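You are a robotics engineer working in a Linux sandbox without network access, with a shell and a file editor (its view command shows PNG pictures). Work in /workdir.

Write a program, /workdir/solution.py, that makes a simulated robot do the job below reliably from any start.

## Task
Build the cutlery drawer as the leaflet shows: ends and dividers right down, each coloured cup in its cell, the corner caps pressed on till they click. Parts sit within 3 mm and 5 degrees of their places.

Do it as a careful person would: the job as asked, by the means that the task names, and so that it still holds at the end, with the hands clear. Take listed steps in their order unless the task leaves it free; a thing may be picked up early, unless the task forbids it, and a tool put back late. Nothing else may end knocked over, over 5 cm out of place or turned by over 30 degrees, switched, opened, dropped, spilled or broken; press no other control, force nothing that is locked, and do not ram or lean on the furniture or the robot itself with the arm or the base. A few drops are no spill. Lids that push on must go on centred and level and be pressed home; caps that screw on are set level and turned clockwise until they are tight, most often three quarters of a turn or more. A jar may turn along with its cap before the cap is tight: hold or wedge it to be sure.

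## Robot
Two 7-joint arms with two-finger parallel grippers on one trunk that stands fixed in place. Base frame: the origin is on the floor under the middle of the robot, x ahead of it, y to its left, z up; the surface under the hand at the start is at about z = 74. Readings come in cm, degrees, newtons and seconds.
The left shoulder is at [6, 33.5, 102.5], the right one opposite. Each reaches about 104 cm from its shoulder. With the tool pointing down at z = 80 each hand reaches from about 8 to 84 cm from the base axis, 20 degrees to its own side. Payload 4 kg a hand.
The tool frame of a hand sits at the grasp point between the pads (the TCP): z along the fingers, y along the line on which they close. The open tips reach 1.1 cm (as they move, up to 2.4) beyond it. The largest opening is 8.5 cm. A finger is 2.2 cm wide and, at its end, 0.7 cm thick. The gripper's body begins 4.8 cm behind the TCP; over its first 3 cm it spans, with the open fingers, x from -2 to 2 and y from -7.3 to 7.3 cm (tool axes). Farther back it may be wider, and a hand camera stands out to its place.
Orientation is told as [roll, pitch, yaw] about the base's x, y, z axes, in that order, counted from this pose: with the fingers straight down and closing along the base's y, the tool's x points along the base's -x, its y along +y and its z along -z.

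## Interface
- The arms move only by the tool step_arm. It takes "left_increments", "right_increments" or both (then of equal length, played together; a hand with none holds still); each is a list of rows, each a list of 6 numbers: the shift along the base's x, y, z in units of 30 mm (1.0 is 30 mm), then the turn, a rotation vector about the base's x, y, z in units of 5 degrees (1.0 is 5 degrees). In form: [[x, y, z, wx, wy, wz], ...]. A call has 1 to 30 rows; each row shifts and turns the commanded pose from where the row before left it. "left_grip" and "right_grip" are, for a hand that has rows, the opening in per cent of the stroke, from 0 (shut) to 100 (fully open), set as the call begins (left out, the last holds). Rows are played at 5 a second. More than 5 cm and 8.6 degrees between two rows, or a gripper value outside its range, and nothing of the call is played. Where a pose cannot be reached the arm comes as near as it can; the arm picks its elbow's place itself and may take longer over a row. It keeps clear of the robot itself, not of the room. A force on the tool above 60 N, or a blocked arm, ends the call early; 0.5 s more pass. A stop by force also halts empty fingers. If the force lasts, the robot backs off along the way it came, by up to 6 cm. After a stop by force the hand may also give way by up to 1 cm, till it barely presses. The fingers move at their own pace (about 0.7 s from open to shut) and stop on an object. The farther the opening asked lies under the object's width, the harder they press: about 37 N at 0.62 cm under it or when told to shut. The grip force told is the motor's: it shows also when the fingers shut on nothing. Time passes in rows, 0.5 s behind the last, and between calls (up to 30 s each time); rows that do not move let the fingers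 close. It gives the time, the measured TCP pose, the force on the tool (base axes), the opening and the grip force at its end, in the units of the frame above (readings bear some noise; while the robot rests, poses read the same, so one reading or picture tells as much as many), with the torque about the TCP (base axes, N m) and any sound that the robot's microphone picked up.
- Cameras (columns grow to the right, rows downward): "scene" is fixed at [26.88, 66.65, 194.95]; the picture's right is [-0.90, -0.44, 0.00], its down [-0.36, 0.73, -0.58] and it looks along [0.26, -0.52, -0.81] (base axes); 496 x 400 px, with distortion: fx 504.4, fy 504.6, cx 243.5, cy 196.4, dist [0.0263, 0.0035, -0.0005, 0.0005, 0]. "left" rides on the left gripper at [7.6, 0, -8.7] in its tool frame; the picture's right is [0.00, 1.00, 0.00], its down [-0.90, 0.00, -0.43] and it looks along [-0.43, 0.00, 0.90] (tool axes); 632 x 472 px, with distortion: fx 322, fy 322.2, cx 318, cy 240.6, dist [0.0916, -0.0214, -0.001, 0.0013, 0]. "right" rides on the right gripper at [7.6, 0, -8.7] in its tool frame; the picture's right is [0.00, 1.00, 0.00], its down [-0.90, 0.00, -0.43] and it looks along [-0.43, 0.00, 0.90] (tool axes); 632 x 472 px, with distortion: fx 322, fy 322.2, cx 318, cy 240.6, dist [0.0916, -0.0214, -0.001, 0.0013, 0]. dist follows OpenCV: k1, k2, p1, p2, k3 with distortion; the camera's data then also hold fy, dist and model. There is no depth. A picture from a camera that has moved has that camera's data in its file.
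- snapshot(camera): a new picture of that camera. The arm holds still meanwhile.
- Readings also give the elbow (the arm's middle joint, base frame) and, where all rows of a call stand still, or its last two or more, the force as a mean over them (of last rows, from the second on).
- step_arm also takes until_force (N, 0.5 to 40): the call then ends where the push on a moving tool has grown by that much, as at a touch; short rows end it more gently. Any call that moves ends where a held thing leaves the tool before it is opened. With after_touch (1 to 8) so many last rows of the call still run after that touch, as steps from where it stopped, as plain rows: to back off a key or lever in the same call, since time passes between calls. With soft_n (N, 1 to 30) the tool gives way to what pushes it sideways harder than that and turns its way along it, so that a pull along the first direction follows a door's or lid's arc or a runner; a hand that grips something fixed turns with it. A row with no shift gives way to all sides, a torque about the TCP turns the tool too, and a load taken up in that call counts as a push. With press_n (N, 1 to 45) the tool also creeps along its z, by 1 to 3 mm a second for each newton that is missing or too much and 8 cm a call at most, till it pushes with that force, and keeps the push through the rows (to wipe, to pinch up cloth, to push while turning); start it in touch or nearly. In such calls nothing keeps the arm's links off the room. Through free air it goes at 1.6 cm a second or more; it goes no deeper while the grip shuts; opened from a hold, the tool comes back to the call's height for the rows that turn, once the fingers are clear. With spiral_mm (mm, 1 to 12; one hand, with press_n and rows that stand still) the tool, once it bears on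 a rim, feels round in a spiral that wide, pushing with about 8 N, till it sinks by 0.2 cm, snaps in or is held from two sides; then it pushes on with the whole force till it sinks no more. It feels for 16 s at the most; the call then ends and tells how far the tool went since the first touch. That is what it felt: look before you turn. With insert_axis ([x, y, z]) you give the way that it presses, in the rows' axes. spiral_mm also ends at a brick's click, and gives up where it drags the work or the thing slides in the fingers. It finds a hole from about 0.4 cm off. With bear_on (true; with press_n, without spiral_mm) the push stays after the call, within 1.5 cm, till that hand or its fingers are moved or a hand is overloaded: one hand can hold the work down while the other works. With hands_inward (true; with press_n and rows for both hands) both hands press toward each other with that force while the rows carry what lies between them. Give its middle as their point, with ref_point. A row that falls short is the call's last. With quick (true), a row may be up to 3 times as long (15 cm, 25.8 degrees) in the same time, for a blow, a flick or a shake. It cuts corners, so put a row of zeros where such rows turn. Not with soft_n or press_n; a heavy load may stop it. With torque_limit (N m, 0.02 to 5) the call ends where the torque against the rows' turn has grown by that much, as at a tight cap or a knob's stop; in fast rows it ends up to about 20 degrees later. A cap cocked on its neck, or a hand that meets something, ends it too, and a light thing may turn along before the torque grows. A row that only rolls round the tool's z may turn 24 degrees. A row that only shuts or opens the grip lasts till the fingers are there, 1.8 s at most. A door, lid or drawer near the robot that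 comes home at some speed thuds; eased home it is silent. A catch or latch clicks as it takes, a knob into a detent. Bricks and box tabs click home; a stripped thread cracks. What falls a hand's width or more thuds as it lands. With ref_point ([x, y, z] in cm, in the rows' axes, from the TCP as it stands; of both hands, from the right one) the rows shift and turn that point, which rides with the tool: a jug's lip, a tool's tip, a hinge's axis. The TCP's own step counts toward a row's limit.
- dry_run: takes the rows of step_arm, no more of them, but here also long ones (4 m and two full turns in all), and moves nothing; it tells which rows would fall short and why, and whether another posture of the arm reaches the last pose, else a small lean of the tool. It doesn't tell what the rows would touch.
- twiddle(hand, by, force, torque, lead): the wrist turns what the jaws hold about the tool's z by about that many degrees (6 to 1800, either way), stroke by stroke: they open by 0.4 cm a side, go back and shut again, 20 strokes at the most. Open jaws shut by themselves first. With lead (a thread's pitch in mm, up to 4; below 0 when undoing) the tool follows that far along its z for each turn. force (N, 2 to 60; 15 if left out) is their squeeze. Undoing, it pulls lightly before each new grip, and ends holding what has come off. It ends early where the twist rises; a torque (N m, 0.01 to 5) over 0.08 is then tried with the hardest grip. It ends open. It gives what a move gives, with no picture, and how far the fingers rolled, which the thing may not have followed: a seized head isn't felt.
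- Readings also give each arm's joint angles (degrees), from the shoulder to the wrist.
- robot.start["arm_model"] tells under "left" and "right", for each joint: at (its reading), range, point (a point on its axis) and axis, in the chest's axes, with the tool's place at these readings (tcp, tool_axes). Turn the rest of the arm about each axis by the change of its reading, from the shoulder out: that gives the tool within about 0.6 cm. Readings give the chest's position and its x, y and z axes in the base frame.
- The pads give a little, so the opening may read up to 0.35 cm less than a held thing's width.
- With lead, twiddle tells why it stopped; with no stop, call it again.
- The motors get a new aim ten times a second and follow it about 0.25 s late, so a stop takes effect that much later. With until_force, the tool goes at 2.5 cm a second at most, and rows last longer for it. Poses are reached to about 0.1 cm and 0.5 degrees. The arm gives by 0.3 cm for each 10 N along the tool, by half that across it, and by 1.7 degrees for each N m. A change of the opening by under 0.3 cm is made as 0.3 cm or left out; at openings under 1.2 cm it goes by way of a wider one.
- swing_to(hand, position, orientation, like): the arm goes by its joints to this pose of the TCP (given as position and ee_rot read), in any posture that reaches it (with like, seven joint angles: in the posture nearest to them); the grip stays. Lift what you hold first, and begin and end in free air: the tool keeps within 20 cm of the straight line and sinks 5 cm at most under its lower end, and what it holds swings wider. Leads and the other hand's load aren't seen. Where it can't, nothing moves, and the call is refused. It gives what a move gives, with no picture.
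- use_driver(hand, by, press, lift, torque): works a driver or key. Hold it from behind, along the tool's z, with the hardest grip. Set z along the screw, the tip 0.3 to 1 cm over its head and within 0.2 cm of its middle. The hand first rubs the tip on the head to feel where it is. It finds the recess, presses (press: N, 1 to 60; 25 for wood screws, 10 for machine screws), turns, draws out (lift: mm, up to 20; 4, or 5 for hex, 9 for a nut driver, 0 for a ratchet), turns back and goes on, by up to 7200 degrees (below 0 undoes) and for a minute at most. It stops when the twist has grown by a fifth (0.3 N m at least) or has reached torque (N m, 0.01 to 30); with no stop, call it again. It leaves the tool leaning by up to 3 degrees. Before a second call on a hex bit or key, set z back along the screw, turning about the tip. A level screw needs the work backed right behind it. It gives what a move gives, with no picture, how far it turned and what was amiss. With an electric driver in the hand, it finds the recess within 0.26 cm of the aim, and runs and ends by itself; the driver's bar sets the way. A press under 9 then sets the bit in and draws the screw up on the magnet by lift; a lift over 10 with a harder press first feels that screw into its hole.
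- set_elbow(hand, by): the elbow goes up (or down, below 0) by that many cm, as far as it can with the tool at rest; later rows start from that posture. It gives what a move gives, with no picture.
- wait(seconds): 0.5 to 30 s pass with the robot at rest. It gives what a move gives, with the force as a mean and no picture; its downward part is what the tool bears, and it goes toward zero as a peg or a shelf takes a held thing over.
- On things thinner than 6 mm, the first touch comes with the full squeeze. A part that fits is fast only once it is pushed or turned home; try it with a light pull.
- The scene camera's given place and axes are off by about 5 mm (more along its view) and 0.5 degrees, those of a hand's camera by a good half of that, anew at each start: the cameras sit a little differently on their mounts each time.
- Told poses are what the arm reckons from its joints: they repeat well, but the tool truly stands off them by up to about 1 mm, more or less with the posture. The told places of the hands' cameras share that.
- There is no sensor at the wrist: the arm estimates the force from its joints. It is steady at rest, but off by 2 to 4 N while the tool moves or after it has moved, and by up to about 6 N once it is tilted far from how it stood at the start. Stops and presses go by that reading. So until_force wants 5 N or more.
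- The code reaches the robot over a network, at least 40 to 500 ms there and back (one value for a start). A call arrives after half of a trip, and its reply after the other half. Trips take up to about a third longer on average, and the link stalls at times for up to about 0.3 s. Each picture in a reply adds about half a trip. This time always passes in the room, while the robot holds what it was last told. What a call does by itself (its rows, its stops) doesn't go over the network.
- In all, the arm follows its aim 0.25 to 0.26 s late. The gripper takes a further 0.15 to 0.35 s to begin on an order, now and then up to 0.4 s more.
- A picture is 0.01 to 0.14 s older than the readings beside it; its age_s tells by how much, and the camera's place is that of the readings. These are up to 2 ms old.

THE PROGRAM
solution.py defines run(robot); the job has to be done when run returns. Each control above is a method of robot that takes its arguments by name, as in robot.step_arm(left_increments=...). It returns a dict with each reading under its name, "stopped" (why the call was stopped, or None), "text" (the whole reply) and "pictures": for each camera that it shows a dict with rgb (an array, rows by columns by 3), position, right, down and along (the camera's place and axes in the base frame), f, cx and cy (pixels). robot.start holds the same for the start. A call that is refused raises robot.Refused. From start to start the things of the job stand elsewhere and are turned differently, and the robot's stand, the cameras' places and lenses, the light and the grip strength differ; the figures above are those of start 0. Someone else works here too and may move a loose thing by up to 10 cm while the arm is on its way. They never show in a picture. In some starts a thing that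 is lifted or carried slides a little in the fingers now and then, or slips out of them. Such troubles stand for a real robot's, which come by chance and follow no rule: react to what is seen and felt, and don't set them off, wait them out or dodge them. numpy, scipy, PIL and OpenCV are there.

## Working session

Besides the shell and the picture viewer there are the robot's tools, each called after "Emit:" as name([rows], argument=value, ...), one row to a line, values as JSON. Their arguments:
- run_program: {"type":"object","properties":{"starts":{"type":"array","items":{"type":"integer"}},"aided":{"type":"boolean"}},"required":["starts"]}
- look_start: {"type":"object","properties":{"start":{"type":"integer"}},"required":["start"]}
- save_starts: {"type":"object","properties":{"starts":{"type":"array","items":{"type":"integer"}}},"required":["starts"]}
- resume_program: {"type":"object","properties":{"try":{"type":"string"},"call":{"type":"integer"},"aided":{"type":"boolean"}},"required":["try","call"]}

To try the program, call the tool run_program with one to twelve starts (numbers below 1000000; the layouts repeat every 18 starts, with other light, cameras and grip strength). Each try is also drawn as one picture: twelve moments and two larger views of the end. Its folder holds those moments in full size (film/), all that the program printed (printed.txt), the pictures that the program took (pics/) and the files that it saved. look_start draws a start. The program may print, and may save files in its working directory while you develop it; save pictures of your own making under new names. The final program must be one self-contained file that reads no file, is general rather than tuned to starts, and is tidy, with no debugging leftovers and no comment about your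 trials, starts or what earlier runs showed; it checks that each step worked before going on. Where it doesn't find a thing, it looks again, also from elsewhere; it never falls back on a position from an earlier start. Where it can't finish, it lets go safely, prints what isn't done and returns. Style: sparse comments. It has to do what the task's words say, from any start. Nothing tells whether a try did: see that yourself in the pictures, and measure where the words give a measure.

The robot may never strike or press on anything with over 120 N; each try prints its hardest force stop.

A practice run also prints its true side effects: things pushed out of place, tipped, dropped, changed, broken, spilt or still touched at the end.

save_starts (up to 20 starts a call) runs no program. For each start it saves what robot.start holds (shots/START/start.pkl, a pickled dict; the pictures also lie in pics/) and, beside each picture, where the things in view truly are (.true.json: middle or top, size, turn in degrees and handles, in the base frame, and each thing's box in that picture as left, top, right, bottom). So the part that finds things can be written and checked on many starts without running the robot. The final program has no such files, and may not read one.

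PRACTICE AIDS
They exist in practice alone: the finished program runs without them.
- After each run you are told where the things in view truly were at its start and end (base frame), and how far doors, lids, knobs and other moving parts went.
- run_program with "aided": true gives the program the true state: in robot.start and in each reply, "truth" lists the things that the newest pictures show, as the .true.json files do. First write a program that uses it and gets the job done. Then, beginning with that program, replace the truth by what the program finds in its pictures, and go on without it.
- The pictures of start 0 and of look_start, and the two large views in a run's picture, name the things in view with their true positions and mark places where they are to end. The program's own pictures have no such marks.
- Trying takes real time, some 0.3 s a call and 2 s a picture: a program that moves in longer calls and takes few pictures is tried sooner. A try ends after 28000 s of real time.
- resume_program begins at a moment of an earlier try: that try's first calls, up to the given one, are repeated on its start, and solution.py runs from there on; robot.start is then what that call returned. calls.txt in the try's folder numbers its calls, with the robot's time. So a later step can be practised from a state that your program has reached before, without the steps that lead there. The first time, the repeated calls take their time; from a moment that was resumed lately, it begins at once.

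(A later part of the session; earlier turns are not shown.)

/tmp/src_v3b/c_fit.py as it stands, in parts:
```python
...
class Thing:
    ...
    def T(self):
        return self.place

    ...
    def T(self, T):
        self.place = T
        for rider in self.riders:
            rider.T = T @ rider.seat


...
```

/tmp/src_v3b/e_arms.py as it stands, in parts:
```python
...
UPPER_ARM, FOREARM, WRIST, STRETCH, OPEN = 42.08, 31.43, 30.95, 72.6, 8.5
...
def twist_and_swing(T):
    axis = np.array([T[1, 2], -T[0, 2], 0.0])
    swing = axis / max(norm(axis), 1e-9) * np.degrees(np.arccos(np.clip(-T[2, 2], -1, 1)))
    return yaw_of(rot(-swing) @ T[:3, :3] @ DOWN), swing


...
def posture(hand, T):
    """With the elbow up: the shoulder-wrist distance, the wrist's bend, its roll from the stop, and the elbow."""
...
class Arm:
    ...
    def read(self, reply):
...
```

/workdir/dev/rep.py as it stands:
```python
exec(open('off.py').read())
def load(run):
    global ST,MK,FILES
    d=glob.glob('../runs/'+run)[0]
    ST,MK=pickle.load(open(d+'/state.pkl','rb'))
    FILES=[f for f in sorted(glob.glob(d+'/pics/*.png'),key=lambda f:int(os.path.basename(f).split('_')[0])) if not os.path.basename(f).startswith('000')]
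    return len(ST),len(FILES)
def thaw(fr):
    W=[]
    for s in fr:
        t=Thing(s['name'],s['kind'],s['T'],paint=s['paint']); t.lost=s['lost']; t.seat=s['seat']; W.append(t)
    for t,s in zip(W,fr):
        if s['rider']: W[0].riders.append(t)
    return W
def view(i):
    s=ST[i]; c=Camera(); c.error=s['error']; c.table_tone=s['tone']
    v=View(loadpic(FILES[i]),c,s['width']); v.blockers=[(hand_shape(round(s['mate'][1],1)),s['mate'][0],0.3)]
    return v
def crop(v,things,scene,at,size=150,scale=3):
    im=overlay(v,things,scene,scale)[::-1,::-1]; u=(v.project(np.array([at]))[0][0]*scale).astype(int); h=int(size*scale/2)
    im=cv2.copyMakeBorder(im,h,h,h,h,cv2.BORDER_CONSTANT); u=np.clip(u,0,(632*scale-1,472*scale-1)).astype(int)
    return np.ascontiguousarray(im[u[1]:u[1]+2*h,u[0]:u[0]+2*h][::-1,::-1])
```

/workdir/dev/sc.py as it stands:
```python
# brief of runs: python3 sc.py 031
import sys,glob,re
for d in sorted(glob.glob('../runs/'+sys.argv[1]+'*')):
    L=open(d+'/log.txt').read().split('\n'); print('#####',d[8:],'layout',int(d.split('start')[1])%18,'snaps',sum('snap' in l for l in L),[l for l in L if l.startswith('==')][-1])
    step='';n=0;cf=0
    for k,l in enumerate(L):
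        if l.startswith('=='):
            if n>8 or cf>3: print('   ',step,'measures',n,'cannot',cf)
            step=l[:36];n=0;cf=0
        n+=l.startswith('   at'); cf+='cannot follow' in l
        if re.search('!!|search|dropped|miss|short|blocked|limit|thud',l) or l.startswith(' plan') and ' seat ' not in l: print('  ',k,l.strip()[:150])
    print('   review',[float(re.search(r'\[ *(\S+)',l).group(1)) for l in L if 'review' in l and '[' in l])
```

```bash
cd /workdir/dev; sed -n 262,285p ../runs/031_start58/log.txt | cut -c1-420; python3 - <<'EOF'
exec(open('rep.py').read())
load('031_start58')
for i in range(154,166):
    v=view(i); T=v.tool; print(i,ST[i]['hand'],T[:3,3],twist_and_swing(T),'wrist',T[:3,3]-WRIST*T[:3,2],posture(ST[i]['hand'],T))
EOF
grep -h "robot's body\|itself" ../runs/*/log.txt | cut -c1-200 | head
```

```text
   pressed 24 [-0.01 -0.03 -0.15] [-6.2  3.9 24.6]
   seen 154 shell [ 61.23 -14.94  73.94] 78.56 0.93
   inspect corner cap 0.77 0.08 0.02 [-0.02 -0.02  0.08 -0.2   0.52  0.01]
== 11 a corner cap clock 823.7 cpu 167
 plan a corner cap 0.69 right seat 2.1 [74.82  1.28 81.55]
    cannot follow right 0 0 0
   seen 155 corner cap [33.4  4.1 74. ] 160.05 0.91
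    short ["right hand out of reach, approached as far as the arm can: row 4 (row 4: the arm would meet the robot's body; short by 1.5 cm and 0.0 degrees)"] [99.1, 100.6, 133.4, 105.1, -84.0, 117.2, -14.6]
   seen 156 corner cap [33.39  4.09 74.  ] 160.05 0.92
    short ["right hand out of reach, approached as far as the arm can: row 4 (row 4: the arm would meet the robot's body; short by 0.5 cm and 0.0 degrees)"] [99.3, 102.5, 132.9, 105.9, -85.7, 117.1, -15.4]
   round [-0.07  0.1  -8.12 -0.21 -0.03 -0.01]
!! the fingers do not get round the corner cap
== 12 a corner cap clock 847.0 cpu 169
   search 161 5 corner cap 0.87 [33.42  3.99 74.61] -6.57 0.0
 plan a corner cap 0.7 right seat 2.1 [74.82  1.28 81.55]
   seen 162 corner cap [33.45  4.07 73.98] -46.57 0.89
   seen 163 corner cap [33.48  4.06 73.98] -46.57 0.78
   round [ 0.05 -0.01 -0.01  0.    0.    0.03]
   gripped 2.08 2.1
   seen 165 shell [ 61.2  -14.95  73.99] 78.48 0.93
   in hand 0.85 [-0.04 -0.02  0.01  0.16 -0.38 -0.  ] [ 0.02 -0.03  0.03  0.02 -0.02  0.  ]
   at 2.82 2.82 0.24 [ 0.21 -0.13 -2.82 -0.23  0.53 -0.37]
   seen 167 shell [ 61.21 -14.89  73.98] 78.49 0.96
   in hand 0.78 [ 0.01  0.01  0.03 -0.03  0.12  0.  ] [ 0.02  0.01  0.01  0.03 -0.02  0.01]
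154 right [ 34.453  -1.804 102.842] (np.float64(32.58402537211309), array([ -8.152, -53.802,   0.   ])) wrist [  9.566   1.967 120.852] (array(40.093), np.float64(68.14628057524666), np.float64(272.31918747639), array([  7.291, -20.656, 142.551]))
155 right [32.921  4.175 87.886] (np.float64(159.97859807374743), array([ -5.965, -16.882,   0.   ])) wrist [ 23.949   7.345 117.337] (array(47.018), np.float64(48.52313800299188), np.float64(77.37460028308116), array([ 14.659, -13.795, 138.659]))
156 right [32.895  4.185 86.424] (np.float64(159.98215796842985), array([ -5.963, -16.904,   0.   ])) wrist [ 23.912   7.354 115.872] (array(46.569), np.float64(46.40512471352693), np.float64(75.99147857611297), array([ 14.997, -12.98 , 138.119]))
157 left [ 29.55    4.053 103.4  ] (np.float64(-0.09398209519642194), array([-0.231, -2.397,  0.   ])) wrist [ 28.255   4.178 134.322] (array(48.659), np.float64(70.42541134812029), np.float64(53.31168959497475), array([ 10.178,  27.995, 144.009]))
158 left [ 33.388  -1.73  102.989] (np.float64(90.09517917496996), array([6.48 , 0.208, 0.   ])) wrist [ 33.5    -5.223 133.741] (array(56.848), np.float64(82.01972372557455), np.float64(145.3853045722451), array([ 15.797,  19.704, 141.028]))
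159 left [ 33.386   9.721 102.977] (np.float64(-90.18930277462975), array([-6.472, -0.078,  0.   ])) wrist [ 33.344  13.21  133.73 ] (array(46.203), np.float64(66.43803792823535), np.float64(304.3125089519076), array([  9.586,  30.839, 144.342]))
160 left [ 27.673   3.992 102.952] (np.float64(-179.67623108720113), array([  0.329, -17.581,   0.   ])) wrist [ 18.325   3.817 132.456] (array(43.935), np.float64(62.19363900527345), np.float64(255.71210232554824), array([  7.187,  30.642, 144.466]))
161 left [ 24.265  -4.985 100.402] (np.float64(45.050793023370844), array([ 16.137, -15.719,   0.   ])) wrist [ 15.991 -13.479 128.99 ] (array(54.85), np.float64(82.47434025195564), np.float64(127.72007869011591), array([  9.884,  15.238, 140.211]))
162 right [33.614  3.578 87.771] (np.float64(-46.77545078624339), array([12.785, 12.453,  0.   ])) wrist [ 40.233  -3.217 117.231] (array(48.02), np.float64(51.39854896995467), np.float64(286.7420179496036), array([ 22.692, -18.734, 138.194]))
163 right [33.939  3.596 79.143] (np.float64(-46.63517901331523), array([13.159, 12.373,  0.   ])) wrist [ 40.512  -3.395 108.568] (array(46.198), np.float64(39.698058495217374), np.float64(295.4899641441307), array([ 26.832, -15.328, 134.225]))
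164 right [74.144  1.165 87.231] (np.float64(-151.13519093871605), array([  8.629, -15.898,   0.   ])) wrist [ 65.698  -3.42  116.651] (array(68.33), np.float64(58.66276432136966), np.float64(182.36703523418348), array([ 38.378, -17.186, 123.859]))
165 left [ 59.367  12.533 102.001] (np.float64(-50.542759570745936), array([ -7.567, -58.764,   0.   ])) wrist [ 32.986  15.93  117.826] (array(35.663), np.float64(28.379906940851672), np.float64(102.5348178340645), array([ 16.752,  26.5  , 142.576]))
    short ["right hand out of reach, approached as far as the arm can: row 4 (row 4: the arm would meet the robot's body; short by 1.5 cm and 0.0 degrees)"] [99.1, 100.6, 133.4, 105.1, -84.0, 117.2, -
    short ["right hand out of reach, approached as far as the arm can: row 4 (row 4: the arm would meet the robot's body; short by 0.5 cm and 0.0 degrees)"] [99.3, 102.5, 132.9, 105.9, -85.7, 117.1, -
```

Emit:
run_program(starts=[60,61,62,63,64,65])

```text
start 60: the program ran to its end; ended at 1223 s after 561 calls; force stops 0; side effects: none; picture: runs/032_start60/film.png
truly, at the start (base frame, cm): drawer shell middle [68.0, 4.1, 78.1], turned -90.0 degrees; drawer back middle [69.0, -23.0, 77.3], turned -79.0 degrees; cutlery drawer front middle [74.5, 30.7, 78.6], turned 88.0 degrees; cross divider middle [60.9, -33.5, 77.2], turned -5.0 degrees; long divider middle [47.7, -7.3, 77.2], turned -91.0 degrees; cross divider middle [60.5, -38.0, 77.2], turned -5.0 degrees; long divider middle [52.2, -7.4, 77.2], turned -91.0 degrees; drawer cup middle [64.0, 40.5, 77.3], turned 156.0 degrees; drawer cup middle [80.9, 41.2, 77.3], turned -137.0 degrees; drawer cup middle [51.8, 38.8, 77.3], turned -169.0 degrees; corner cap middle [45.3, 33.3, 74.6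], turned -23.0 degrees; corner cap middle [57.6, 31.2, 74.6], turned 51.0 degrees; corner cap middle [43.3, -27.6, 74.6], turned 170.0 degrees; corner cap middle [46.9, -32.8, 74.6], turned 178.0 degrees; long stand middle [49.9, -7.4, 75.0], turned -91.0 degrees; short stand middle [60.7, -35.7, 75.0], turned -5.0 degrees
truly, at the end (base frame, cm): drawer shell middle [67.9, 4.2, 78.1], turned -89.0 degrees; drawer back middle [68.1, -14.4, 78.1], turned 90.0 degrees; cutlery drawer front middle [67.7, 25.7, 79.4], turned -89.0 degrees; cross divider middle [68.0, -7.7, 77.5], turned 1.0 degrees; long divider middle [64.8, 4.1, 77.5], turned -89.0 degrees; cross divider middle [68.0, -1.3, 77.5], turned 1.0 degrees; long divider middle [71.1, 4.2, 77.5], turned -89.0 degrees; drawer cup middle [61.6, -11.0, 78.1], turned 90.0 degrees; drawer cup middle [68.2, -10.8, 78.1], turned -180.0 degrees; drawer cup middle [74.5, -10.8, 78.1], turned -90.0 degrees; corner cap middle [78.2, -14.3, 82.2], turned -70.0 degrees; corner cap middle [77.9, 22.9, 82.2], turned 81.0 degrees; corner cap middle [58.0, -14.5, 82.2], turned 152.0 degrees; corner cap middle [57.7, 22.7, 82.2], turned -33.0 degrees; long stand middle [49.9, -7.4, 75.0], turned -91.0 degrees
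Trying again with the teal cup: the teal cup is not where it was.

start 61: the program ran to its end; ended at 1222 s after 507 calls; force stops 0; side effects: none; picture: runs/032_start61/film.png
truly, at the start (base frame, cm): drawer shell middle [57.3, -0.1, 78.1], turned -103.0 degrees; drawer back middle [63.7, -27.2, 77.3], turned -101.0 degrees; cutlery drawer front middle [46.9, 33.9, 78.6], turned -90.0 degrees; cross divider middle [64.3, -33.9, 77.2], turned 8.0 degrees; long divider middle [33.8, -7.2, 77.2], turned -86.0 degrees; cross divider middle [65.0, -38.4, 77.2], turned 8.0 degrees; long divider middle [38.3, -6.9, 77.2], turned -86.0 degrees; drawer cup middle [55.5, 43.1, 77.3], turned -102.0 degrees; drawer cup middle [77.9, 39.3, 77.3], turned -10.0 degrees; drawer cup middle [36.0, 47.9, 77.3], turned 94.0 degrees; corner cap middle [30.0, 20.8, 74.6], turned 134.0 degrees; corner cap middle [43.5, 26.2, 74.6], turned -106.0 degrees; corner cap middle [28.0, -18.9, 74.6], turned -137.0 degrees; corner cap middle [36.6, -31.6, 74.6], turned 127.0 degrees; short stand middle [64.7, -36.2, 75.0], turned 8.0 degrees; long stand middle [36.0, -7.1, 75.0], turned -86.0 degrees
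truly, at the end (base frame, cm): drawer shell middle [57.3, -0.1, 78.1], turned -102.0 degrees; drawer back middle [53.2, -18.3, 78.1], turned 78.0 degrees; cutlery drawer front middle [61.9, 20.9, 79.4], turned -102.0 degrees; cross divider middle [54.7, -11.7, 77.5], turned -13.0 degrees; long divider middle [54.2, 0.6, 77.5], turned -103.0 degrees; cross divider middle [56.1, -5.4, 77.5], turned -12.0 degrees; long divider middle [60.4, -0.8, 77.5], turned -103.0 degrees; drawer cup middle [47.8, -13.3, 78.1], turned 167.0 degrees; drawer cup middle [53.9, -14.8, 78.1], turned -12.0 degrees; drawer cup middle [60.2, -16.2, 78.1], turned -12.0 degrees; corner cap middle [63.1, -20.4, 82.2], turned 21.0 degrees; corner cap middle [51.5, 20.3, 82.2], turned 31.0 degrees; corner cap middle [43.4, -16.1, 82.2], turned -100.0 degrees; corner cap middle [71.2, 15.9, 82.2], turned 94.0 degrees; long stand middle [36.0, -7.1, 75.0], turned -86.0 degrees

start 62: the program ran to its end; ended at 1253 s after 500 calls; force stops 0; side effects: none; picture: runs/032_start62/film.png
truly, at the start (base frame, cm): drawer shell middle [57.1, -8.0, 78.1], turned -92.0 degrees; drawer back middle [54.9, -33.3, 77.3], turned -92.0 degrees; cutlery drawer front middle [56.1, 21.2, 78.6], turned -104.0 degrees; cross divider middle [58.4, -38.4, 77.2], turned -8.0 degrees; long divider middle [33.3, -5.5, 77.2], turned -92.0 degrees; cross divider middle [57.8, -42.9, 77.2], turned -8.0 degrees; long divider middle [37.8, -5.7, 77.2], turned -92.0 degrees; drawer cup middle [50.1, 44.7, 77.3], turned 117.0 degrees; drawer cup middle [61.6, 33.1, 77.3], turned -82.0 degrees; drawer cup middle [40.6, 33.9, 77.3], turned -116.0 degrees; corner cap middle [40.4, 23.8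, 74.6], turned -152.0 degrees; corner cap middle [30.2, 19.7, 74.6], turned 170.0 degrees; corner cap middle [34.1, -34.6, 74.6], turned 43.0 degrees; corner cap middle [41.6, -43.6, 74.6], turned -22.0 degrees; short stand middle [58.1, -40.7, 75.0], turned -8.0 degrees; long stand middle [35.6, -5.6, 75.0], turned -92.0 degrees
truly, at the end (base frame, cm): drawer shell middle [57.2, -8.1, 78.1], turned -92.0 degrees; drawer back middle [56.6, -26.7, 78.1], turned 88.0 degrees; cutlery drawer front middle [57.8, 13.4, 79.4], turned -92.0 degrees; cross divider middle [56.8, -20.0, 77.5], turned -2.0 degrees; long divider middle [54.0, -8.0, 77.5], turned -92.0 degrees; cross divider middle [57.0, -13.6, 77.5], turned -2.0 degrees; long divider middle [60.4, -8.2, 77.5], turned -92.0 degrees; drawer cup middle [50.4, -22.9, 78.1], turned 88.0 degrees; drawer cup middle [56.7, -23.2, 78.1], turned -92.0 degrees; drawer cup middle [63.0, -23.3, 78.1], turned -92.0 degrees; corner cap middle [46.5, -26.3, 82.2], turned -110.0 degrees; corner cap middle [66.7, -27.0, 82.2], turned 99.0 degrees; corner cap middle [67.9, 10.2, 82.2], turned 14.0 degrees; corner cap middle [47.7, 10.8, 82.2], turned 67.0 degrees; long stand middle [35.6, -5.6, 75.0], turned -92.0 degrees

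start 63: the program ran to its end; ended at 1201 s after 571 calls; force stops 0; side effects: none; picture: runs/032_start63/film.png
truly, at the start (base frame, cm): drawer shell middle [71.9, -1.2, 78.1], turned 100.0 degrees; drawer back middle [72.0, -30.6, 77.3], turned -72.0 degrees; cutlery drawer front middle [63.7, 26.1, 78.6], turned -88.0 degrees; cross divider middle [70.8, -41.1, 77.2], turned -6.0 degrees; long divider middle [49.0, -4.8, 77.2], turned -87.0 degrees; cross divider middle [70.4, -45.6, 77.2], turned -6.0 degrees; long divider middle [53.5, -4.5, 77.2], turned -87.0 degrees; drawer cup middle [81.6, 33.1, 77.3], turned 85.0 degrees; drawer cup middle [68.7, 46.3, 77.3], turned 116.0 degrees; drawer cup middle [59.4, 38.8, 77.3], turned 131.0 degrees; corner cap middle [49.1, 36.2, 74.6], turned 80.0 degrees; corner cap middle [53.2, 17.0, 74.6], turned 74.0 degrees; corner cap middle [54.9, -38.6, 74.6], turned -105.0 degrees; corner cap middle [46.8, -39.8, 74.6], turned 24.0 degrees; long stand middle [51.2, -4.6, 75.0], turned -87.0 degrees; short stand middle [70.6, -43.4, 75.0], turned -6.0 degrees
truly, at the end (base frame, cm): drawer shell middle [71.9, -1.2, 78.1], turned 100.0 degrees; drawer back middle [68.5, 17.1, 78.1], turned -80.0 degrees; cutlery drawer front middle [75.8, -22.3, 79.4], turned 100.0 degrees; cross divider middle [70.9, 4.2, 77.5], turned 10.0 degrees; long divider middle [75.0, -0.6, 77.5], turned 100.0 degrees; cross divider middle [69.7, 10.5, 77.6], turned 10.0 degrees; long divider middle [68.8, -1.8, 77.5], turned 100.0 degrees; drawer cup middle [75.4, 14.8, 78.1], turned 102.0 degrees; drawer cup middle [69.1, 13.7, 78.1], turned -170.0 degrees; drawer cup middle [62.9, 12.5, 78.1], turned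 -170.0 degrees; corner cap middle [78.5, 18.9, 82.2], turned -40.0 degrees; corner cap middle [58.6, 15.3, 82.2], turned 89.0 degrees; corner cap middle [65.3, -21.3, 82.2], turned 157.0 degrees; corner cap middle [85.2, -17.7, 82.2], turned -53.0 degrees; long stand middle [51.2, -4.6, 75.0], turned -87.0 degrees
Trying again with a long divider: the long divider is not where it was.

start 64: the program ran to its end; ended at 1186 s after 547 calls; force stops 0; side effects: none; picture: runs/032_start64/film.png
truly, at the start (base frame, cm): drawer shell middle [67.7, -1.8, 78.1], turned 85.0 degrees; drawer back middle [70.1, -32.0, 77.3], turned -98.0 degrees; cutlery drawer front middle [73.0, 26.5, 78.6], turned 83.0 degrees; cross divider middle [65.3, -39.8, 77.2], turned 3.0 degrees; long divider middle [45.6, -5.3, 77.2], turned -94.0 degrees; cross divider middle [65.6, -44.3, 77.2], turned 3.0 degrees; long divider middle [50.1, -5.5, 77.2], turned -94.0 degrees; drawer cup middle [72.2, 36.2, 77.3], turned -76.0 degrees; drawer cup middle [79.5, 49.1, 77.3], turned 6.0 degrees; drawer cup middle [53.8, 37.5, 77.3], turned -92.0 degrees; corner cap middle [46.8, 16.1, 74.6], turned 4.0 degrees; corner cap middle [49.8, 20.4, 74.6], turned 16.0 degrees; corner cap middle [53.5, -29.5, 74.6], turned 146.0 degrees; corner cap middle [46.9, -26.9, 74.6], turned 55.0 degrees; long stand middle [47.9, -5.4, 75.0], turned -94.0 degrees; short stand middle [65.4, -42.1, 75.0], turned 3.0 degrees
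truly, at the end (base frame, cm): drawer shell middle [67.6, -2.0, 78.1], turned 85.0 degrees; drawer back middle [69.1, 16.6, 78.1], turned -95.0 degrees; cutlery drawer front middle [65.7, -23.4, 79.4], turned 85.0 degrees; cross divider middle [68.0, 3.5, 77.5], turned -5.0 degrees; long divider middle [64.3, -1.7, 77.5], turned 85.0 degrees; cross divider middle [68.6, 9.9, 77.5], turned -5.0 degrees; long divider middle [70.7, -2.2, 77.5], turned 85.0 degrees; drawer cup middle [75.2, 12.5, 78.1], turned -6.0 degrees; drawer cup middle [68.8, 13.1, 78.1], turned -5.0 degrees; drawer cup middle [62.5, 13.7, 78.1], turned -96.0 degrees; corner cap middle [56.0, -19.7, 82.2], turned -17.0 degrees; corner cap middle [59.1, 17.4, 82.2], turned 45.0 degrees; corner cap middle [76.1, -21.4, 82.2], turned 100.0 degrees; corner cap middle [79.2, 15.7, 82.2], turned 56.0 degrees; long stand middle [47.9, -5.4, 75.0], turned -94.0 degrees

start 65: the program ran to its end; ended at 1083 s after 493 calls; force stops 0; side effects: none; picture: runs/032_start65/film.png
truly, at the start (base frame, cm): drawer shell middle [76.8, -1.5, 78.1], turned -100.0 degrees; drawer back middle [77.1, -27.5, 77.3], turned -92.0 degrees; cutlery drawer front middle [75.2, 30.3, 78.6], turned -89.0 degrees; cross divider middle [70.1, -35.3, 77.2], turned -27.0 degrees; long divider middle [50.7, -1.4, 77.2], turned -95.0 degrees; cross divider middle [68.0, -39.3, 77.2], turned -27.0 degrees; long divider middle [55.1, -1.8, 77.2], turned -95.0 degrees; drawer cup middle [69.1, 46.1, 77.3], turned -72.0 degrees; drawer cup middle [79.9, 41.3, 77.3], turned -104.0 degrees; drawer cup middle [57.0, 39.3, 77.3], turned 37.0 degrees; corner cap middle [50.8, 27.4, 74.6], turned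 -22.0 degrees; corner cap middle [56.9, 28.0, 74.6], turned 153.0 degrees; corner cap middle [53.8, -24.0, 74.6], turned -8.0 degrees; corner cap middle [54.4, -42.3, 74.6], turned 85.0 degrees; short stand middle [69.0, -37.3, 75.0], turned -27.0 degrees; long stand middle [52.9, -1.6, 75.0], turned -95.0 degrees
truly, at the end (base frame, cm): drawer shell middle [76.9, -1.4, 78.1], turned -100.0 degrees; drawer back middle [73.8, -19.7, 78.1], turned 80.0 degrees; cutlery drawer front middle [80.6, 19.8, 79.4], turned -100.0 degrees; cross divider middle [76.0, -6.8, 77.5], turned -10.0 degrees; long divider middle [80.1, -1.9, 77.5], turned -100.0 degrees; cross divider middle [74.9, -13.1, 77.5], turned -10.0 degrees; long divider middle [73.8, -0.8, 77.5], turned -100.0 degrees; drawer cup middle [68.2, -15.2, 78.1], turned -9.0 degrees; drawer cup middle [74.5, -16.2, 78.1], turned 169.0 degrees; drawer cup middle [80.7, -17.4, 78.1], turned -9.0 degrees; corner cap middle [83.8, -21.4, 82.2], turned -41.0 degrees; corner cap middle [90.0, 15.2, 82.2], turned -104.0 degrees; corner cap middle [70.1, 18.6, 82.2], turned 131.0 degrees; corner cap middle [63.8, -18.0, 82.2], turned 15.0 degrees; long stand middle [52.9, -1.6, 75.0], turned -95.0 degrees; short stand middle [69.0, -37.3, 75.0], turned -27.0 degrees
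```

```bash
cd /workdir/dev; ls ../runs/032_start60 ../runs/032_start60/film; python3 sc.py 032; grep -h cams ../runs/03[12]*/log.txt | cut -c1-50
```

```text
../runs/032_start60:
calls.txt
film
film.png
log.txt
pics
printed.txt
solution.py
state.pkl

../runs/032_start60/film:
00_0s.png
01_35s.png
02_101s.png
03_135s.png
04_196s.png
05_281s.png
06_403s.png
07_563s.png
08_779s.png
09_913s.png
10_1072s.png
11_1223s.png
##### 032_start60 layout 6 snaps 4 == 13 a corner cap clock 1103.0 cpu 253
   16 found short stand [ 60.6  -35.69  74.  ] 174.65 0.55
   39 plan the front 5.71 left table 1.6 [48. 20. 74.]
   154 !! the teal cup is not where it was
   156 search 108 5 teal cup 0.92 [54.74 46.86 76.89] 9.23 0.22
    == 11 a corner cap clock 907.7 cpu 2 measures 2 cannot 14
   review [91.23, 285.27, 59.99, 114.48, 283.83, 266.37, 59.61, 81.65, 31.5, 32.94, 29.76, 21.94, 29.2]
##### 032_start61 layout 7 snaps 4 == 12 a corner cap clock 1080.7 cpu 241
   16 found short stand [ 64.61 -36.05  74.  ] 7.91 0.56
    == 10 a corner cap clock 872.4 cpu 2 measures 2 cannot 4
   review [63.32, 301.2, 24.12, 97.62, 247.41, 258.3, 24.73, 71.69, 15.8, 18.7, 18.93, 31.79, 25.9]
##### 032_start62 layout 8 snaps 4 == 12 a corner cap clock 1108.4 cpu 231
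   16 found short stand [ 58.19 -40.77  74.  ] 172.43 0.65
   review [173.92, 296.33, 73.4, 96.87, 264.29, 241.33, 13.26, 56.69, 76.5, 38.42, 30.36, 41.01, 19.38]
##### 032_start63 layout 9 snaps 4 == 13 a corner cap clock 1079.5 cpu 275
   16 found short stand [ 70.61 -43.43  74.  ] 174.31 0.76
   39 plan the front 7.05 left table 1.6 [56. 28. 74.]
   113 !! the long divider is not where it was
   115 search 79 6 long divider 0.9 [48.99 -4.74 77.26] -86.78 0.26
   review [87.88, 219.51, 71.32, 98.1, 240.22, 262.02, 19.76, 39.86, 55.21, 24.31, 23.16, 27.21, 27.64]
##### 032_start64 layout 10 snaps 4 == 12 a corner cap clock 1062.2 cpu 238
   16 found short stand [ 65.54 -42.07  74.  ] 2.82 0.72
   review [104.87, 125.98, 135.98, 152.59, 271.09, 262.7, 72.2, 84.4, 30.48, 31.14, 42.88, 21.78, 32.26]
##### 032_start65 layout 11 snaps 4 == 12 a corner cap clock 965.0 cpu 219
   16 found short stand [ 69.01 -37.28  74.  ] 152.64 0.59
   19 plan the back 6.34 right table 1.2 [ 68. -28.  74.]
   review [30.21, 311.7, 54.9, 105.23, 263.31, 248.0, 30.12, 43.9, 33.72, 20.68, 21.72, 31.2, 21.9]
cams ('teal', 'yellow', 'red') [array([ 0.07, -0.0
cams ('teal', 'yellow', 'red') [array([-0.1 ,  0.1
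cams ('teal', 'yellow', 'red') [array([-0.31, -0.0
cams ('teal', 'yellow', 'red') [array([ 0.34, -0.1
cams ('teal', 'yellow', 'red') [array([ 0.05, -0.1
cams ('teal', 'yellow', 'red') [array([-0.3 , -0.2
cams ('teal', 'yellow', 'red') [array([-0.28, -0.0
cams ('teal', 'yellow', 'red') [array([-0.04,  0.0
cams ('teal', 'yellow', 'red') [array([-0.04, -0.0
cams ('teal', 'yellow', 'red') [array([ 0.33, -0.0
cams ('teal', 'yellow', 'red') [array([-0.08, -0.0
cams ('teal', 'yellow', 'red') [array([-0.22, -0.1
```

View /workdir/runs/032_start65/film.png

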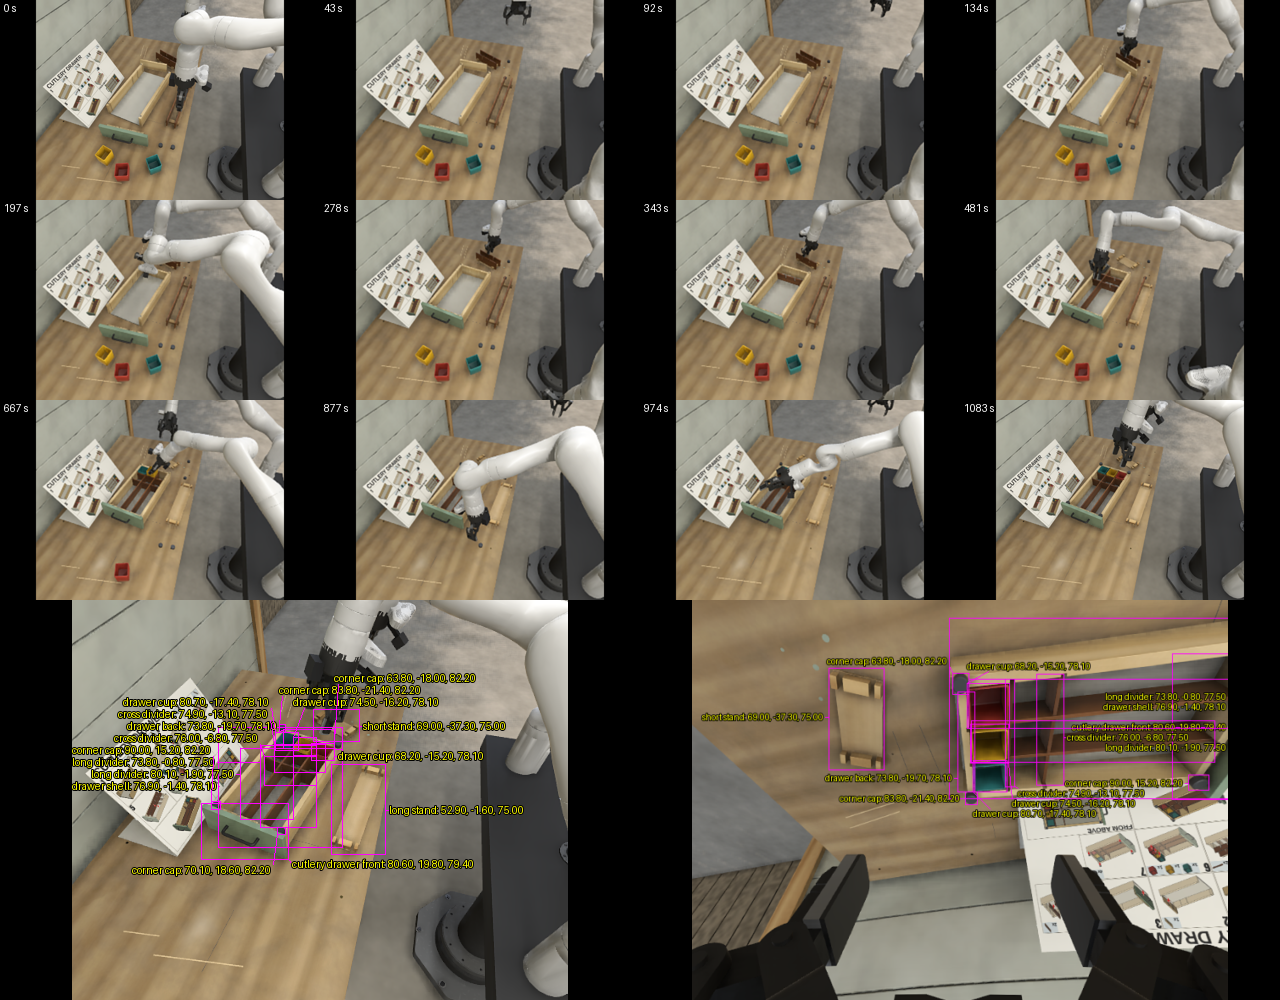

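```bash
cd /workdir/dev; sed -n 108,124p ../runs/032_start63/log.txt | cut -c1-200; grep found ../runs/032_start63/log.txt; sed -n 150,160p ../runs/032_start60/log.txt | cut -c1-200
```

```text
   seen 71 shell [71.86 -1.16 74.01] 100.35 0.97
   inspect cross divider 0.94 -0.01 0.02 [ 0.   -0.02 -0.02 -0.11 -0.06  0.05]
== 4 a long divider clock 371.9 cpu 105
 plan a long divider 0.55 left seat 0.6 [68.71 -1.72 74.82]
   seen 72 long divider [48.98 -4.77 74.5 ] -86.88 0.95
   seen 73 long divider [48.99 -4.77 74.5 ] -86.8 0.39
!! the long divider is not where it was
== 5 a long divider clock 400.0 cpu 109
   search 79 6 long divider 0.9 [48.99 -4.74 77.26] -86.78 0.26
 plan a long divider 0.62 left seat 0.6 [68.71 -1.72 74.82]
   seen 80 long divider [53.48 -4.41 74.48] -86.86 0.96
   seen 81 long divider [53.5  -4.41 74.48] -86.77 0.85
   round [ 0.06 -0.07  0.04  0.07  0.18 -0.08]
   gripped 0.59 0.6
   seen 83 shell [71.87 -1.15 74.01] 100.36 0.91
   in hand 0.97 [ 0.01  0.16  0.01 -0.05 -0.42  0.04] [ 0.03  0.01 -0.03 -0.06 -0.02  0.05] [71.87 -1.15 74.01]
   at 8.96 8.82 0.32 [ 0.14 -0.23 -8.89  0.11  0.63 -0.31]
found shell [71.92 -1.24 74.01] 100.38 0.9
found leaflet [90.53 -3.2  74.73] -91.35 0.93
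found front [63.8  23.19 73.96] -87.85 0.92
found teal cup [59.4  38.57 74.  ] 131.17 0.67
found yellow cup [68.87 46.19 74.  ] 116.3 0.73
found red cup [81.69 33.16 74.  ] 175.46 0.73
found long divider [53.49 -4.51 74.48] -86.77 0.9
found long divider [48.99 -4.75 74.5 ] -86.78 0.87
found cross divider [ 70.81 -41.18  74.5 ] 174.38 0.89
found cross divider [ 70.38 -45.67  74.49] 174.29 0.82
found back [ 71.96 -30.65  73.99] -71.79 0.95
found corner cap [ 54.94 -38.6   73.99] 0.05 0.88
found corner cap [ 46.75 -39.86  74.  ] -0.07 0.86
found corner cap [53.2  16.97 74.  ] 75.61 0.91
found corner cap [49.07 36.28 74.  ] 0.03 0.94
found long stand [51.23 -4.62 74.  ] -86.76 0.63
found short stand [ 70.61 -43.43  74.  ] 174.31 0.76
   inspect long divider 0.99 -0.01 0.11 [ 0.11  0.   -0.01  0.01 -1.02  0.  ]
== 6 the teal cup clock 540.0 cpu 135
 plan the teal cup 2.19 left seat 5.6 [ 74.36 -10.81  76.92]
   seen 102 teal cup [51.73 38.79 74.  ] -168.84 0.89
   seen 103 teal cup [51.37 38.35 74.  ] -153.7 0.0
!! the teal cup is not where it was
== 7 the teal cup clock 564.7 cpu 135
   search 108 5 teal cup 0.92 [54.74 46.86 76.89] 9.23 0.22
 plan the teal cup 2.19 left seat 5.6 [ 74.36 -10.81  76.92]
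   seen 109 teal cup [54.77 46.69 73.6 ] -82.12 0.65
   seen 110 teal cup [54.78 46.52 73.59] -79.1 0.59
```

Emit:
run_program(starts=[66,67,68,69,70,71])

```text
start 66: the program ran to its end; ended at 1530 s after 719 calls; force stops 0; side effects: none; picture: runs/033_start66/film.png
truly, at the start (base frame, cm): drawer shell middle [67.8, -5.6, 78.1], turned -79.0 degrees; drawer back middle [67.6, -31.0, 77.3], turned -90.0 degrees; cutlery drawer front middle [59.8, 27.5, 78.6], turned -85.0 degrees; cross divider middle [73.5, -38.5, 77.2], turned 19.0 degrees; long divider middle [45.3, 0.8, 77.2], turned -91.0 degrees; cross divider middle [74.9, -42.8, 77.2], turned 19.0 degrees; long divider middle [49.8, 0.7, 77.2], turned -91.0 degrees; drawer cup middle [61.0, 36.5, 77.3], turned -90.0 degrees; drawer cup middle [74.1, 45.4, 77.3], turned -157.0 degrees; drawer cup middle [46.8, 38.8, 77.3], turned 170.0 degrees; corner cap middle [41.4, 24.7, 74.6], turned 52.0 degrees; corner cap middle [40.4, 18.6, 74.6], turned -134.0 degrees; corner cap middle [54.4, -34.6, 74.6], turned 11.0 degrees; corner cap middle [58.7, -37.8, 74.6], turned 13.0 degrees; long stand middle [47.6, 0.8, 75.0], turned -91.0 degrees; short stand middle [74.2, -40.7, 75.0], turned 19.0 degrees
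truly, at the end (base frame, cm): drawer shell middle [67.9, -5.6, 78.1], turned -79.0 degrees; drawer back middle [71.5, -23.9, 78.1], turned 101.0 degrees; cutlery drawer front middle [63.8, 15.5, 79.4], turned -79.0 degrees; cross divider middle [70.2, -17.3, 77.5], turned 11.0 degrees; long divider middle [64.8, -6.2, 77.5], turned -79.0 degrees; cross divider middle [69.0, -11.0, 77.5], turned 11.0 degrees; long divider middle [71.0, -5.0, 77.5], turned -79.0 degrees; drawer cup middle [64.4, -21.6, 78.1], turned 11.0 degrees; drawer cup middle [70.8, -20.4, 78.1], turned -168.0 degrees; drawer cup middle [77.1, -19.3, 78.1], turned 101.0 degrees; corner cap middle [74.2, 14.6, 82.2], turned -120.0 degrees; corner cap middle [61.5, -25.8, 82.2], turned -178.0 degrees; corner cap middle [54.4, 10.7, 82.2], turned 108.0 degrees; corner cap middle [81.4, -22.0, 82.2], turned -36.0 degrees; long stand middle [47.5, 0.8, 75.0], turned -91.0 degrees
Trying again with the red cup: the red cup slipped out.
Trying again with the red cup: the right hand has no free way.
Trying again with a corner cap: the corner cap is not where it was.
Trying again with a corner cap: the corner cap slipped out.

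start 67: the program ran to its end; ended at 1041 s after 511 calls; force stops 0; side effects: none; picture: runs/033_start67/film.png
truly, at the start (base frame, cm): drawer shell middle [65.6, -7.5, 78.1], turned -93.0 degrees; drawer back middle [69.0, -31.3, 77.3], turned -88.0 degrees; cutlery drawer front middle [69.4, 19.0, 78.6], turned -93.0 degrees; cross divider middle [65.7, -40.7, 77.2], turned 27.0 degrees; long divider middle [40.6, -2.6, 77.2], turned -87.0 degrees; cross divider middle [67.8, -44.7, 77.2], turned 27.0 degrees; long divider middle [45.1, -2.4, 77.2], turned -87.0 degrees; drawer cup middle [59.9, 47.9, 77.3], turned -48.0 degrees; drawer cup middle [68.5, 37.7, 77.3], turned -27.0 degrees; drawer cup middle [52.4, 34.1, 77.3], turned 4.0 degrees; corner cap middle [51.9, 25.1, 74.6], turned 141.0 degrees; corner cap middle [43.0, 26.8, 74.6], turned 140.0 degrees; corner cap middle [42.4, -29.0, 74.6], turned -134.0 degrees; corner cap middle [55.6, -32.7, 74.6], turned 179.0 degrees; long stand middle [42.9, -2.5, 75.0], turned -87.0 degrees; short stand middle [66.8, -42.7, 75.0], turned 27.0 degrees
truly, at the end (base frame, cm): drawer shell middle [65.7, -7.6, 78.1], turned -93.0 degrees; drawer back middle [64.7, -26.2, 78.1], turned 87.0 degrees; cutlery drawer front middle [66.8, 13.9, 79.4], turned -93.0 degrees; cross divider middle [65.4, -13.1, 77.5], turned -3.0 degrees; long divider middle [62.5, -7.4, 77.5], turned -93.0 degrees; cross divider middle [65.1, -19.4, 77.6], turned -3.0 degrees; long divider middle [68.9, -7.7, 77.5], turned -93.0 degrees; drawer cup middle [58.6, -22.2, 78.1], turned -3.0 degrees; drawer cup middle [64.9, -22.6, 78.1], turned -93.0 degrees; drawer cup middle [71.3, -23.1, 78.1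], turned -3.0 degrees; corner cap middle [56.6, 11.5, 82.2], turned -102.0 degrees; corner cap middle [76.8, 10.5, 82.2], turned -112.0 degrees; corner cap middle [54.6, -25.6, 82.2], turned -5.0 degrees; corner cap middle [74.8, -26.7, 82.2], turned -114.0 degrees; long stand middle [42.9, -2.5, 75.0], turned -87.0 degrees

start 68: the program ran to its end; ended at 2236 s after 1012 calls; force stops 0; side effects: none; picture: runs/033_start68/film.png
truly, at the start (base frame, cm): drawer shell middle [68.2, 0.1, 78.1], turned 97.0 degrees; drawer back middle [72.3, -29.2, 77.3], turned -101.0 degrees; cutlery drawer front middle [76.0, 29.8, 78.6], turned -87.0 degrees; cross divider middle [59.7, -40.1, 77.2], turned -19.0 degrees; long divider middle [43.1, -10.2, 77.2], turned -80.0 degrees; cross divider middle [58.3, -44.3, 77.2], turned -19.0 degrees; long divider middle [47.5, -9.4, 77.2], turned -80.0 degrees; drawer cup middle [57.0, 31.6, 77.3], turned -46.0 degrees; drawer cup middle [71.6, 47.4, 77.3], turned -134.0 degrees; drawer cup middle [52.1, 42.9, 77.3], turned 97.0 degrees; corner cap middle [47.7, 27.4, 74.6], turned -77.0 degrees; corner cap middle [43.8, 22.4, 74.6], turned -153.0 degrees; corner cap middle [58.7, -24.7, 74.6], turned 144.0 degrees; corner cap middle [52.6, -31.5, 74.6], turned -67.0 degrees; long stand middle [45.3, -9.8, 75.0], turned -80.0 degrees; short stand middle [59.0, -42.2, 75.0], turned -19.0 degrees
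truly, at the end (base frame, cm): drawer shell middle [68.1, 0.0, 78.1], turned 97.0 degrees; drawer back middle [65.9, 18.5, 78.1], turned -83.0 degrees; cutlery drawer front middle [70.6, -21.3, 79.4], turned 97.0 degrees; cross divider middle [66.7, 11.9, 77.5], turned -173.0 degrees; long divider middle [71.2, 0.4, 77.5], turned 97.0 degrees; cross divider middle [67.5, 5.5, 77.5], turned 7.0 degrees; long divider middle [64.9, -0.3, 77.5], turned 97.0 degrees; drawer cup middle [72.7, 15.8, 78.1], turned -83.0 degrees; drawer cup middle [66.3, 15.0, 78.1], turned -174.0 degrees; drawer cup middle [60.0, 14.4, 78.1], turned 7.0 degrees; corner cap middle [55.9, 17.3, 82.2], turned -70.0 degrees; corner cap middle [76.0, 19.7, 82.2], turned -51.0 degrees; corner cap middle [58.7, -24.7, 74.6], turned 144.0 degrees; corner cap middle [60.3, -19.6, 82.2], turned -1.0 degrees; long stand middle [45.3, -9.8, 75.0], turned -80.0 degrees
Trying again with a corner cap: the corner cap is not where it was.
Trying again with a corner cap: the corner cap is not to be found.
Trying again with a corner cap: the corner cap is not to be found.
Trying again with a corner cap: the corner cap is not to be found.
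Trying again with a corner cap: the corner cap is not to be found.
Trying again with a corner cap: the corner cap is not to be found.
Trying again with a corner cap: the corner cap is not to be found.
Trying again with a corner cap: the corner cap is not to be found.
Trying again with a corner cap: the corner cap is not to be found.
Not done: a corner cap is not in its place.

start 69: the program ran to its end; ended at 1163 s after 564 calls; force stops 0; side effects: none; picture: runs/033_start69/film.png
truly, at the start (base frame, cm): drawer shell middle [73.2, -4.6, 78.1], turned -94.0 degrees; drawer back middle [75.7, -31.3, 77.3], turned -91.0 degrees; cutlery drawer front middle [75.9, 22.0, 78.6], turned 92.0 degrees; cross divider middle [66.8, -39.7, 77.2], turned -15.0 degrees; long divider middle [49.3, -6.2, 77.2], turned -91.0 degrees; cross divider middle [65.6, -44.1, 77.2], turned -15.0 degrees; long divider middle [53.8, -6.3, 77.2], turned -91.0 degrees; drawer cup middle [72.4, 40.9, 77.3], turned 38.0 degrees; drawer cup middle [89.9, 35.3, 77.3], turned 154.0 degrees; drawer cup middle [55.5, 46.1, 77.3], turned -122.0 degrees; corner cap middle [51.5, 39.1, 74.6], turned -158.0 degrees; corner cap middle [55.5, 29.3, 74.6], turned 65.0 degrees; corner cap middle [52.2, -27.7, 74.6], turned 44.0 degrees; corner cap middle [58.8, -29.7, 74.6], turned 108.0 degrees; long stand middle [51.5, -6.2, 75.0], turned -91.0 degrees; short stand middle [66.2, -41.9, 75.0], turned -15.0 degrees
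truly, at the end (base frame, cm): drawer shell middle [73.2, -4.7, 78.1], turned -94.0 degrees; drawer back middle [71.9, -23.2, 78.1], turned 86.0 degrees; cutlery drawer front middle [74.8, 16.8, 79.4], turned -94.0 degrees; cross divider middle [72.4, -16.5, 77.5], turned -4.0 degrees; long divider middle [70.1, -4.4, 77.5], turned -94.0 degrees; cross divider middle [72.9, -10.1, 77.5], turned -4.0 degrees; long divider middle [76.5, -4.9, 77.5], turned -94.0 degrees; drawer cup middle [65.8, -19.2, 78.1], turned 84.0 degrees; drawer cup middle [72.2, -19.8, 78.1], turned 177.0 degrees; drawer cup middle [78.6, -20.1, 78.1], turned 86.0 degrees; corner cap middle [64.5, 14.6, 82.2], turned -109.0 degrees; corner cap middle [84.7, 13.1, 82.2], turned 24.0 degrees; corner cap middle [61.8, -22.5, 82.2], turned 174.0 degrees; corner cap middle [82.0, -24.0, 82.2], turned -175.0 degrees; long stand middle [51.5, -6.2, 75.0], turned -91.0 degrees; short stand middle [66.2, -41.9, 75.0], turned -15.0 degrees

start 70: the program ran to its end; ended at 1170 s after 559 calls; force stops 0; side effects: none; picture: runs/033_start70/film.png
truly, at the start (base frame, cm): drawer shell middle [67.2, -7.3, 78.1], turned -86.0 degrees; drawer back middle [62.1, -31.7, 77.3], turned -92.0 degrees; cutlery drawer front middle [64.2, 20.2, 78.6], turned -96.0 degrees; cross divider middle [61.5, -37.9, 77.2], turned -8.0 degrees; long divider middle [43.9, -9.3, 77.2], turned -85.0 degrees; cross divider middle [60.9, -42.4, 77.2], turned -8.0 degrees; long divider middle [48.4, -8.9, 77.2], turned -85.0 degrees; drawer cup middle [49.9, 32.9, 77.3], turned 64.0 degrees; drawer cup middle [78.9, 36.4, 77.3], turned 31.0 degrees; drawer cup middle [46.5, 46.1, 77.3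], turned 120.0 degrees; corner cap middle [40.3, 27.0, 74.6], turned 161.0 degrees; corner cap middle [44.0, 17.1, 74.6], turned -145.0 degrees; corner cap middle [39.1, -32.9, 74.6], turned -172.0 degrees; corner cap middle [45.8, -40.1, 74.6], turned -77.0 degrees; short stand middle [61.2, -40.1, 75.0], turned -8.0 degrees; long stand middle [46.2, -9.1, 75.0], turned -85.0 degrees
truly, at the end (base frame, cm): drawer shell middle [67.2, -7.4, 78.1], turned -86.0 degrees; drawer back middle [68.4, -25.9, 78.1], turned 94.0 degrees; cutlery drawer front middle [65.7, 14.1, 79.4], turned -86.0 degrees; cross divider middle [68.0, -19.2, 77.5], turned 4.0 degrees; long divider middle [64.0, -7.6, 77.5], turned -86.0 degrees; cross divider middle [67.5, -12.8, 77.5], turned 4.0 degrees; long divider middle [70.3, -7.1, 77.5], turned -86.0 degrees; drawer cup middle [61.8, -22.9, 78.1], turned 94.0 degrees; drawer cup middle [68.1, -22.5, 78.1], turned 4.0 degrees; drawer cup middle [74.6, -21.9, 78.1], turned 4.0 degrees; corner cap middle [78.5, -25.2, 82.2], turned 106.0 degrees; corner cap middle [58.4, -26.6, 82.2], turned 63.0 degrees; corner cap middle [76.0, 11.9, 82.2], turned 172.0 degrees; corner cap middle [55.8, 10.5, 82.2], turned -69.0 degrees; long stand middle [46.2, -9.1, 75.0], turned -85.0 degrees; short stand middle [61.2, -40.1, 75.0], turned -8.0 degrees

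start 71: the program ran to its end; ended at 1926 s after 1060 calls; force stops 0; side effects: none; picture: runs/033_start71/film.png
truly, at the start (base frame, cm): drawer shell middle [67.8, -16.2, 78.1], turned -89.0 degrees; drawer back middle [65.3, -40.8, 77.3], turned -88.0 degrees; cutlery drawer front middle [68.1, 13.3, 78.6], turned 103.0 degrees; cross divider middle [67.0, -51.3, 77.2], turned 34.0 degrees; long divider middle [43.9, -17.5, 77.2], turned -76.0 degrees; cross divider middle [69.5, -55.0, 77.2], turned 34.0 degrees; long divider middle [48.2, -16.5, 77.2], turned -76.0 degrees; drawer cup middle [62.0, 26.3, 77.3], turned -93.0 degrees; drawer cup middle [85.8, 19.8, 77.3], turned -95.0 degrees; drawer cup middle [46.1, 26.5, 77.3], turned 70.0 degrees; corner cap middle [51.8, 8.8, 74.6], turned 17.0 degrees; corner cap middle [40.1, 12.3, 74.6], turned -133.0 degrees; corner cap middle [54.3, -44.7, 74.6], turned 9.0 degrees; corner cap middle [47.4, -61.0, 74.6], turned 126.0 degrees; long stand middle [46.1, -17.0, 75.0], turned -76.0 degrees
truly, at the end (base frame, cm): drawer shell middle [68.0, -16.2, 78.1], turned -89.0 degrees; drawer back middle [68.2, -34.7, 78.1], turned 91.0 degrees; cutlery drawer front middle [67.6, 5.3, 79.4], turned -89.0 degrees; cross divider middle [68.1, -28.0, 77.5], turned 1.0 degrees; long divider middle [64.7, -16.2, 77.5], turned -89.0 degrees; cross divider middle [68.0, -21.6, 77.5], turned 1.0 degrees; long divider middle [71.1, -16.1, 77.5], turned -89.0 degrees; drawer cup middle [61.7, -31.3, 78.1], turned -179.0 degrees; drawer cup middle [68.1, -31.2, 78.1], turned -89.0 degrees; drawer cup middle [74.5, -31.2, 78.1], turned 91.0 degrees; corner cap middle [57.6, 2.3, 82.2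], turned 77.0 degrees; corner cap middle [77.8, 2.6, 82.2], turned 12.0 degrees; corner cap middle [58.1, -34.9, 82.2], turned -50.0 degrees; corner cap middle [78.3, -34.6, 82.2], turned 77.0 degrees; long stand middle [46.0, -17.0, 75.0], turned -76.0 degrees
Trying again with the teal cup: the teal cup does not go in.
Trying again with the red cup: the red cup slipped out.
Trying again with a corner cap: the corner cap slipped out.
Trying again with a corner cap: the corner cap is not where it was.
Trying again with a corner cap: the corner cap is not where it was.
```

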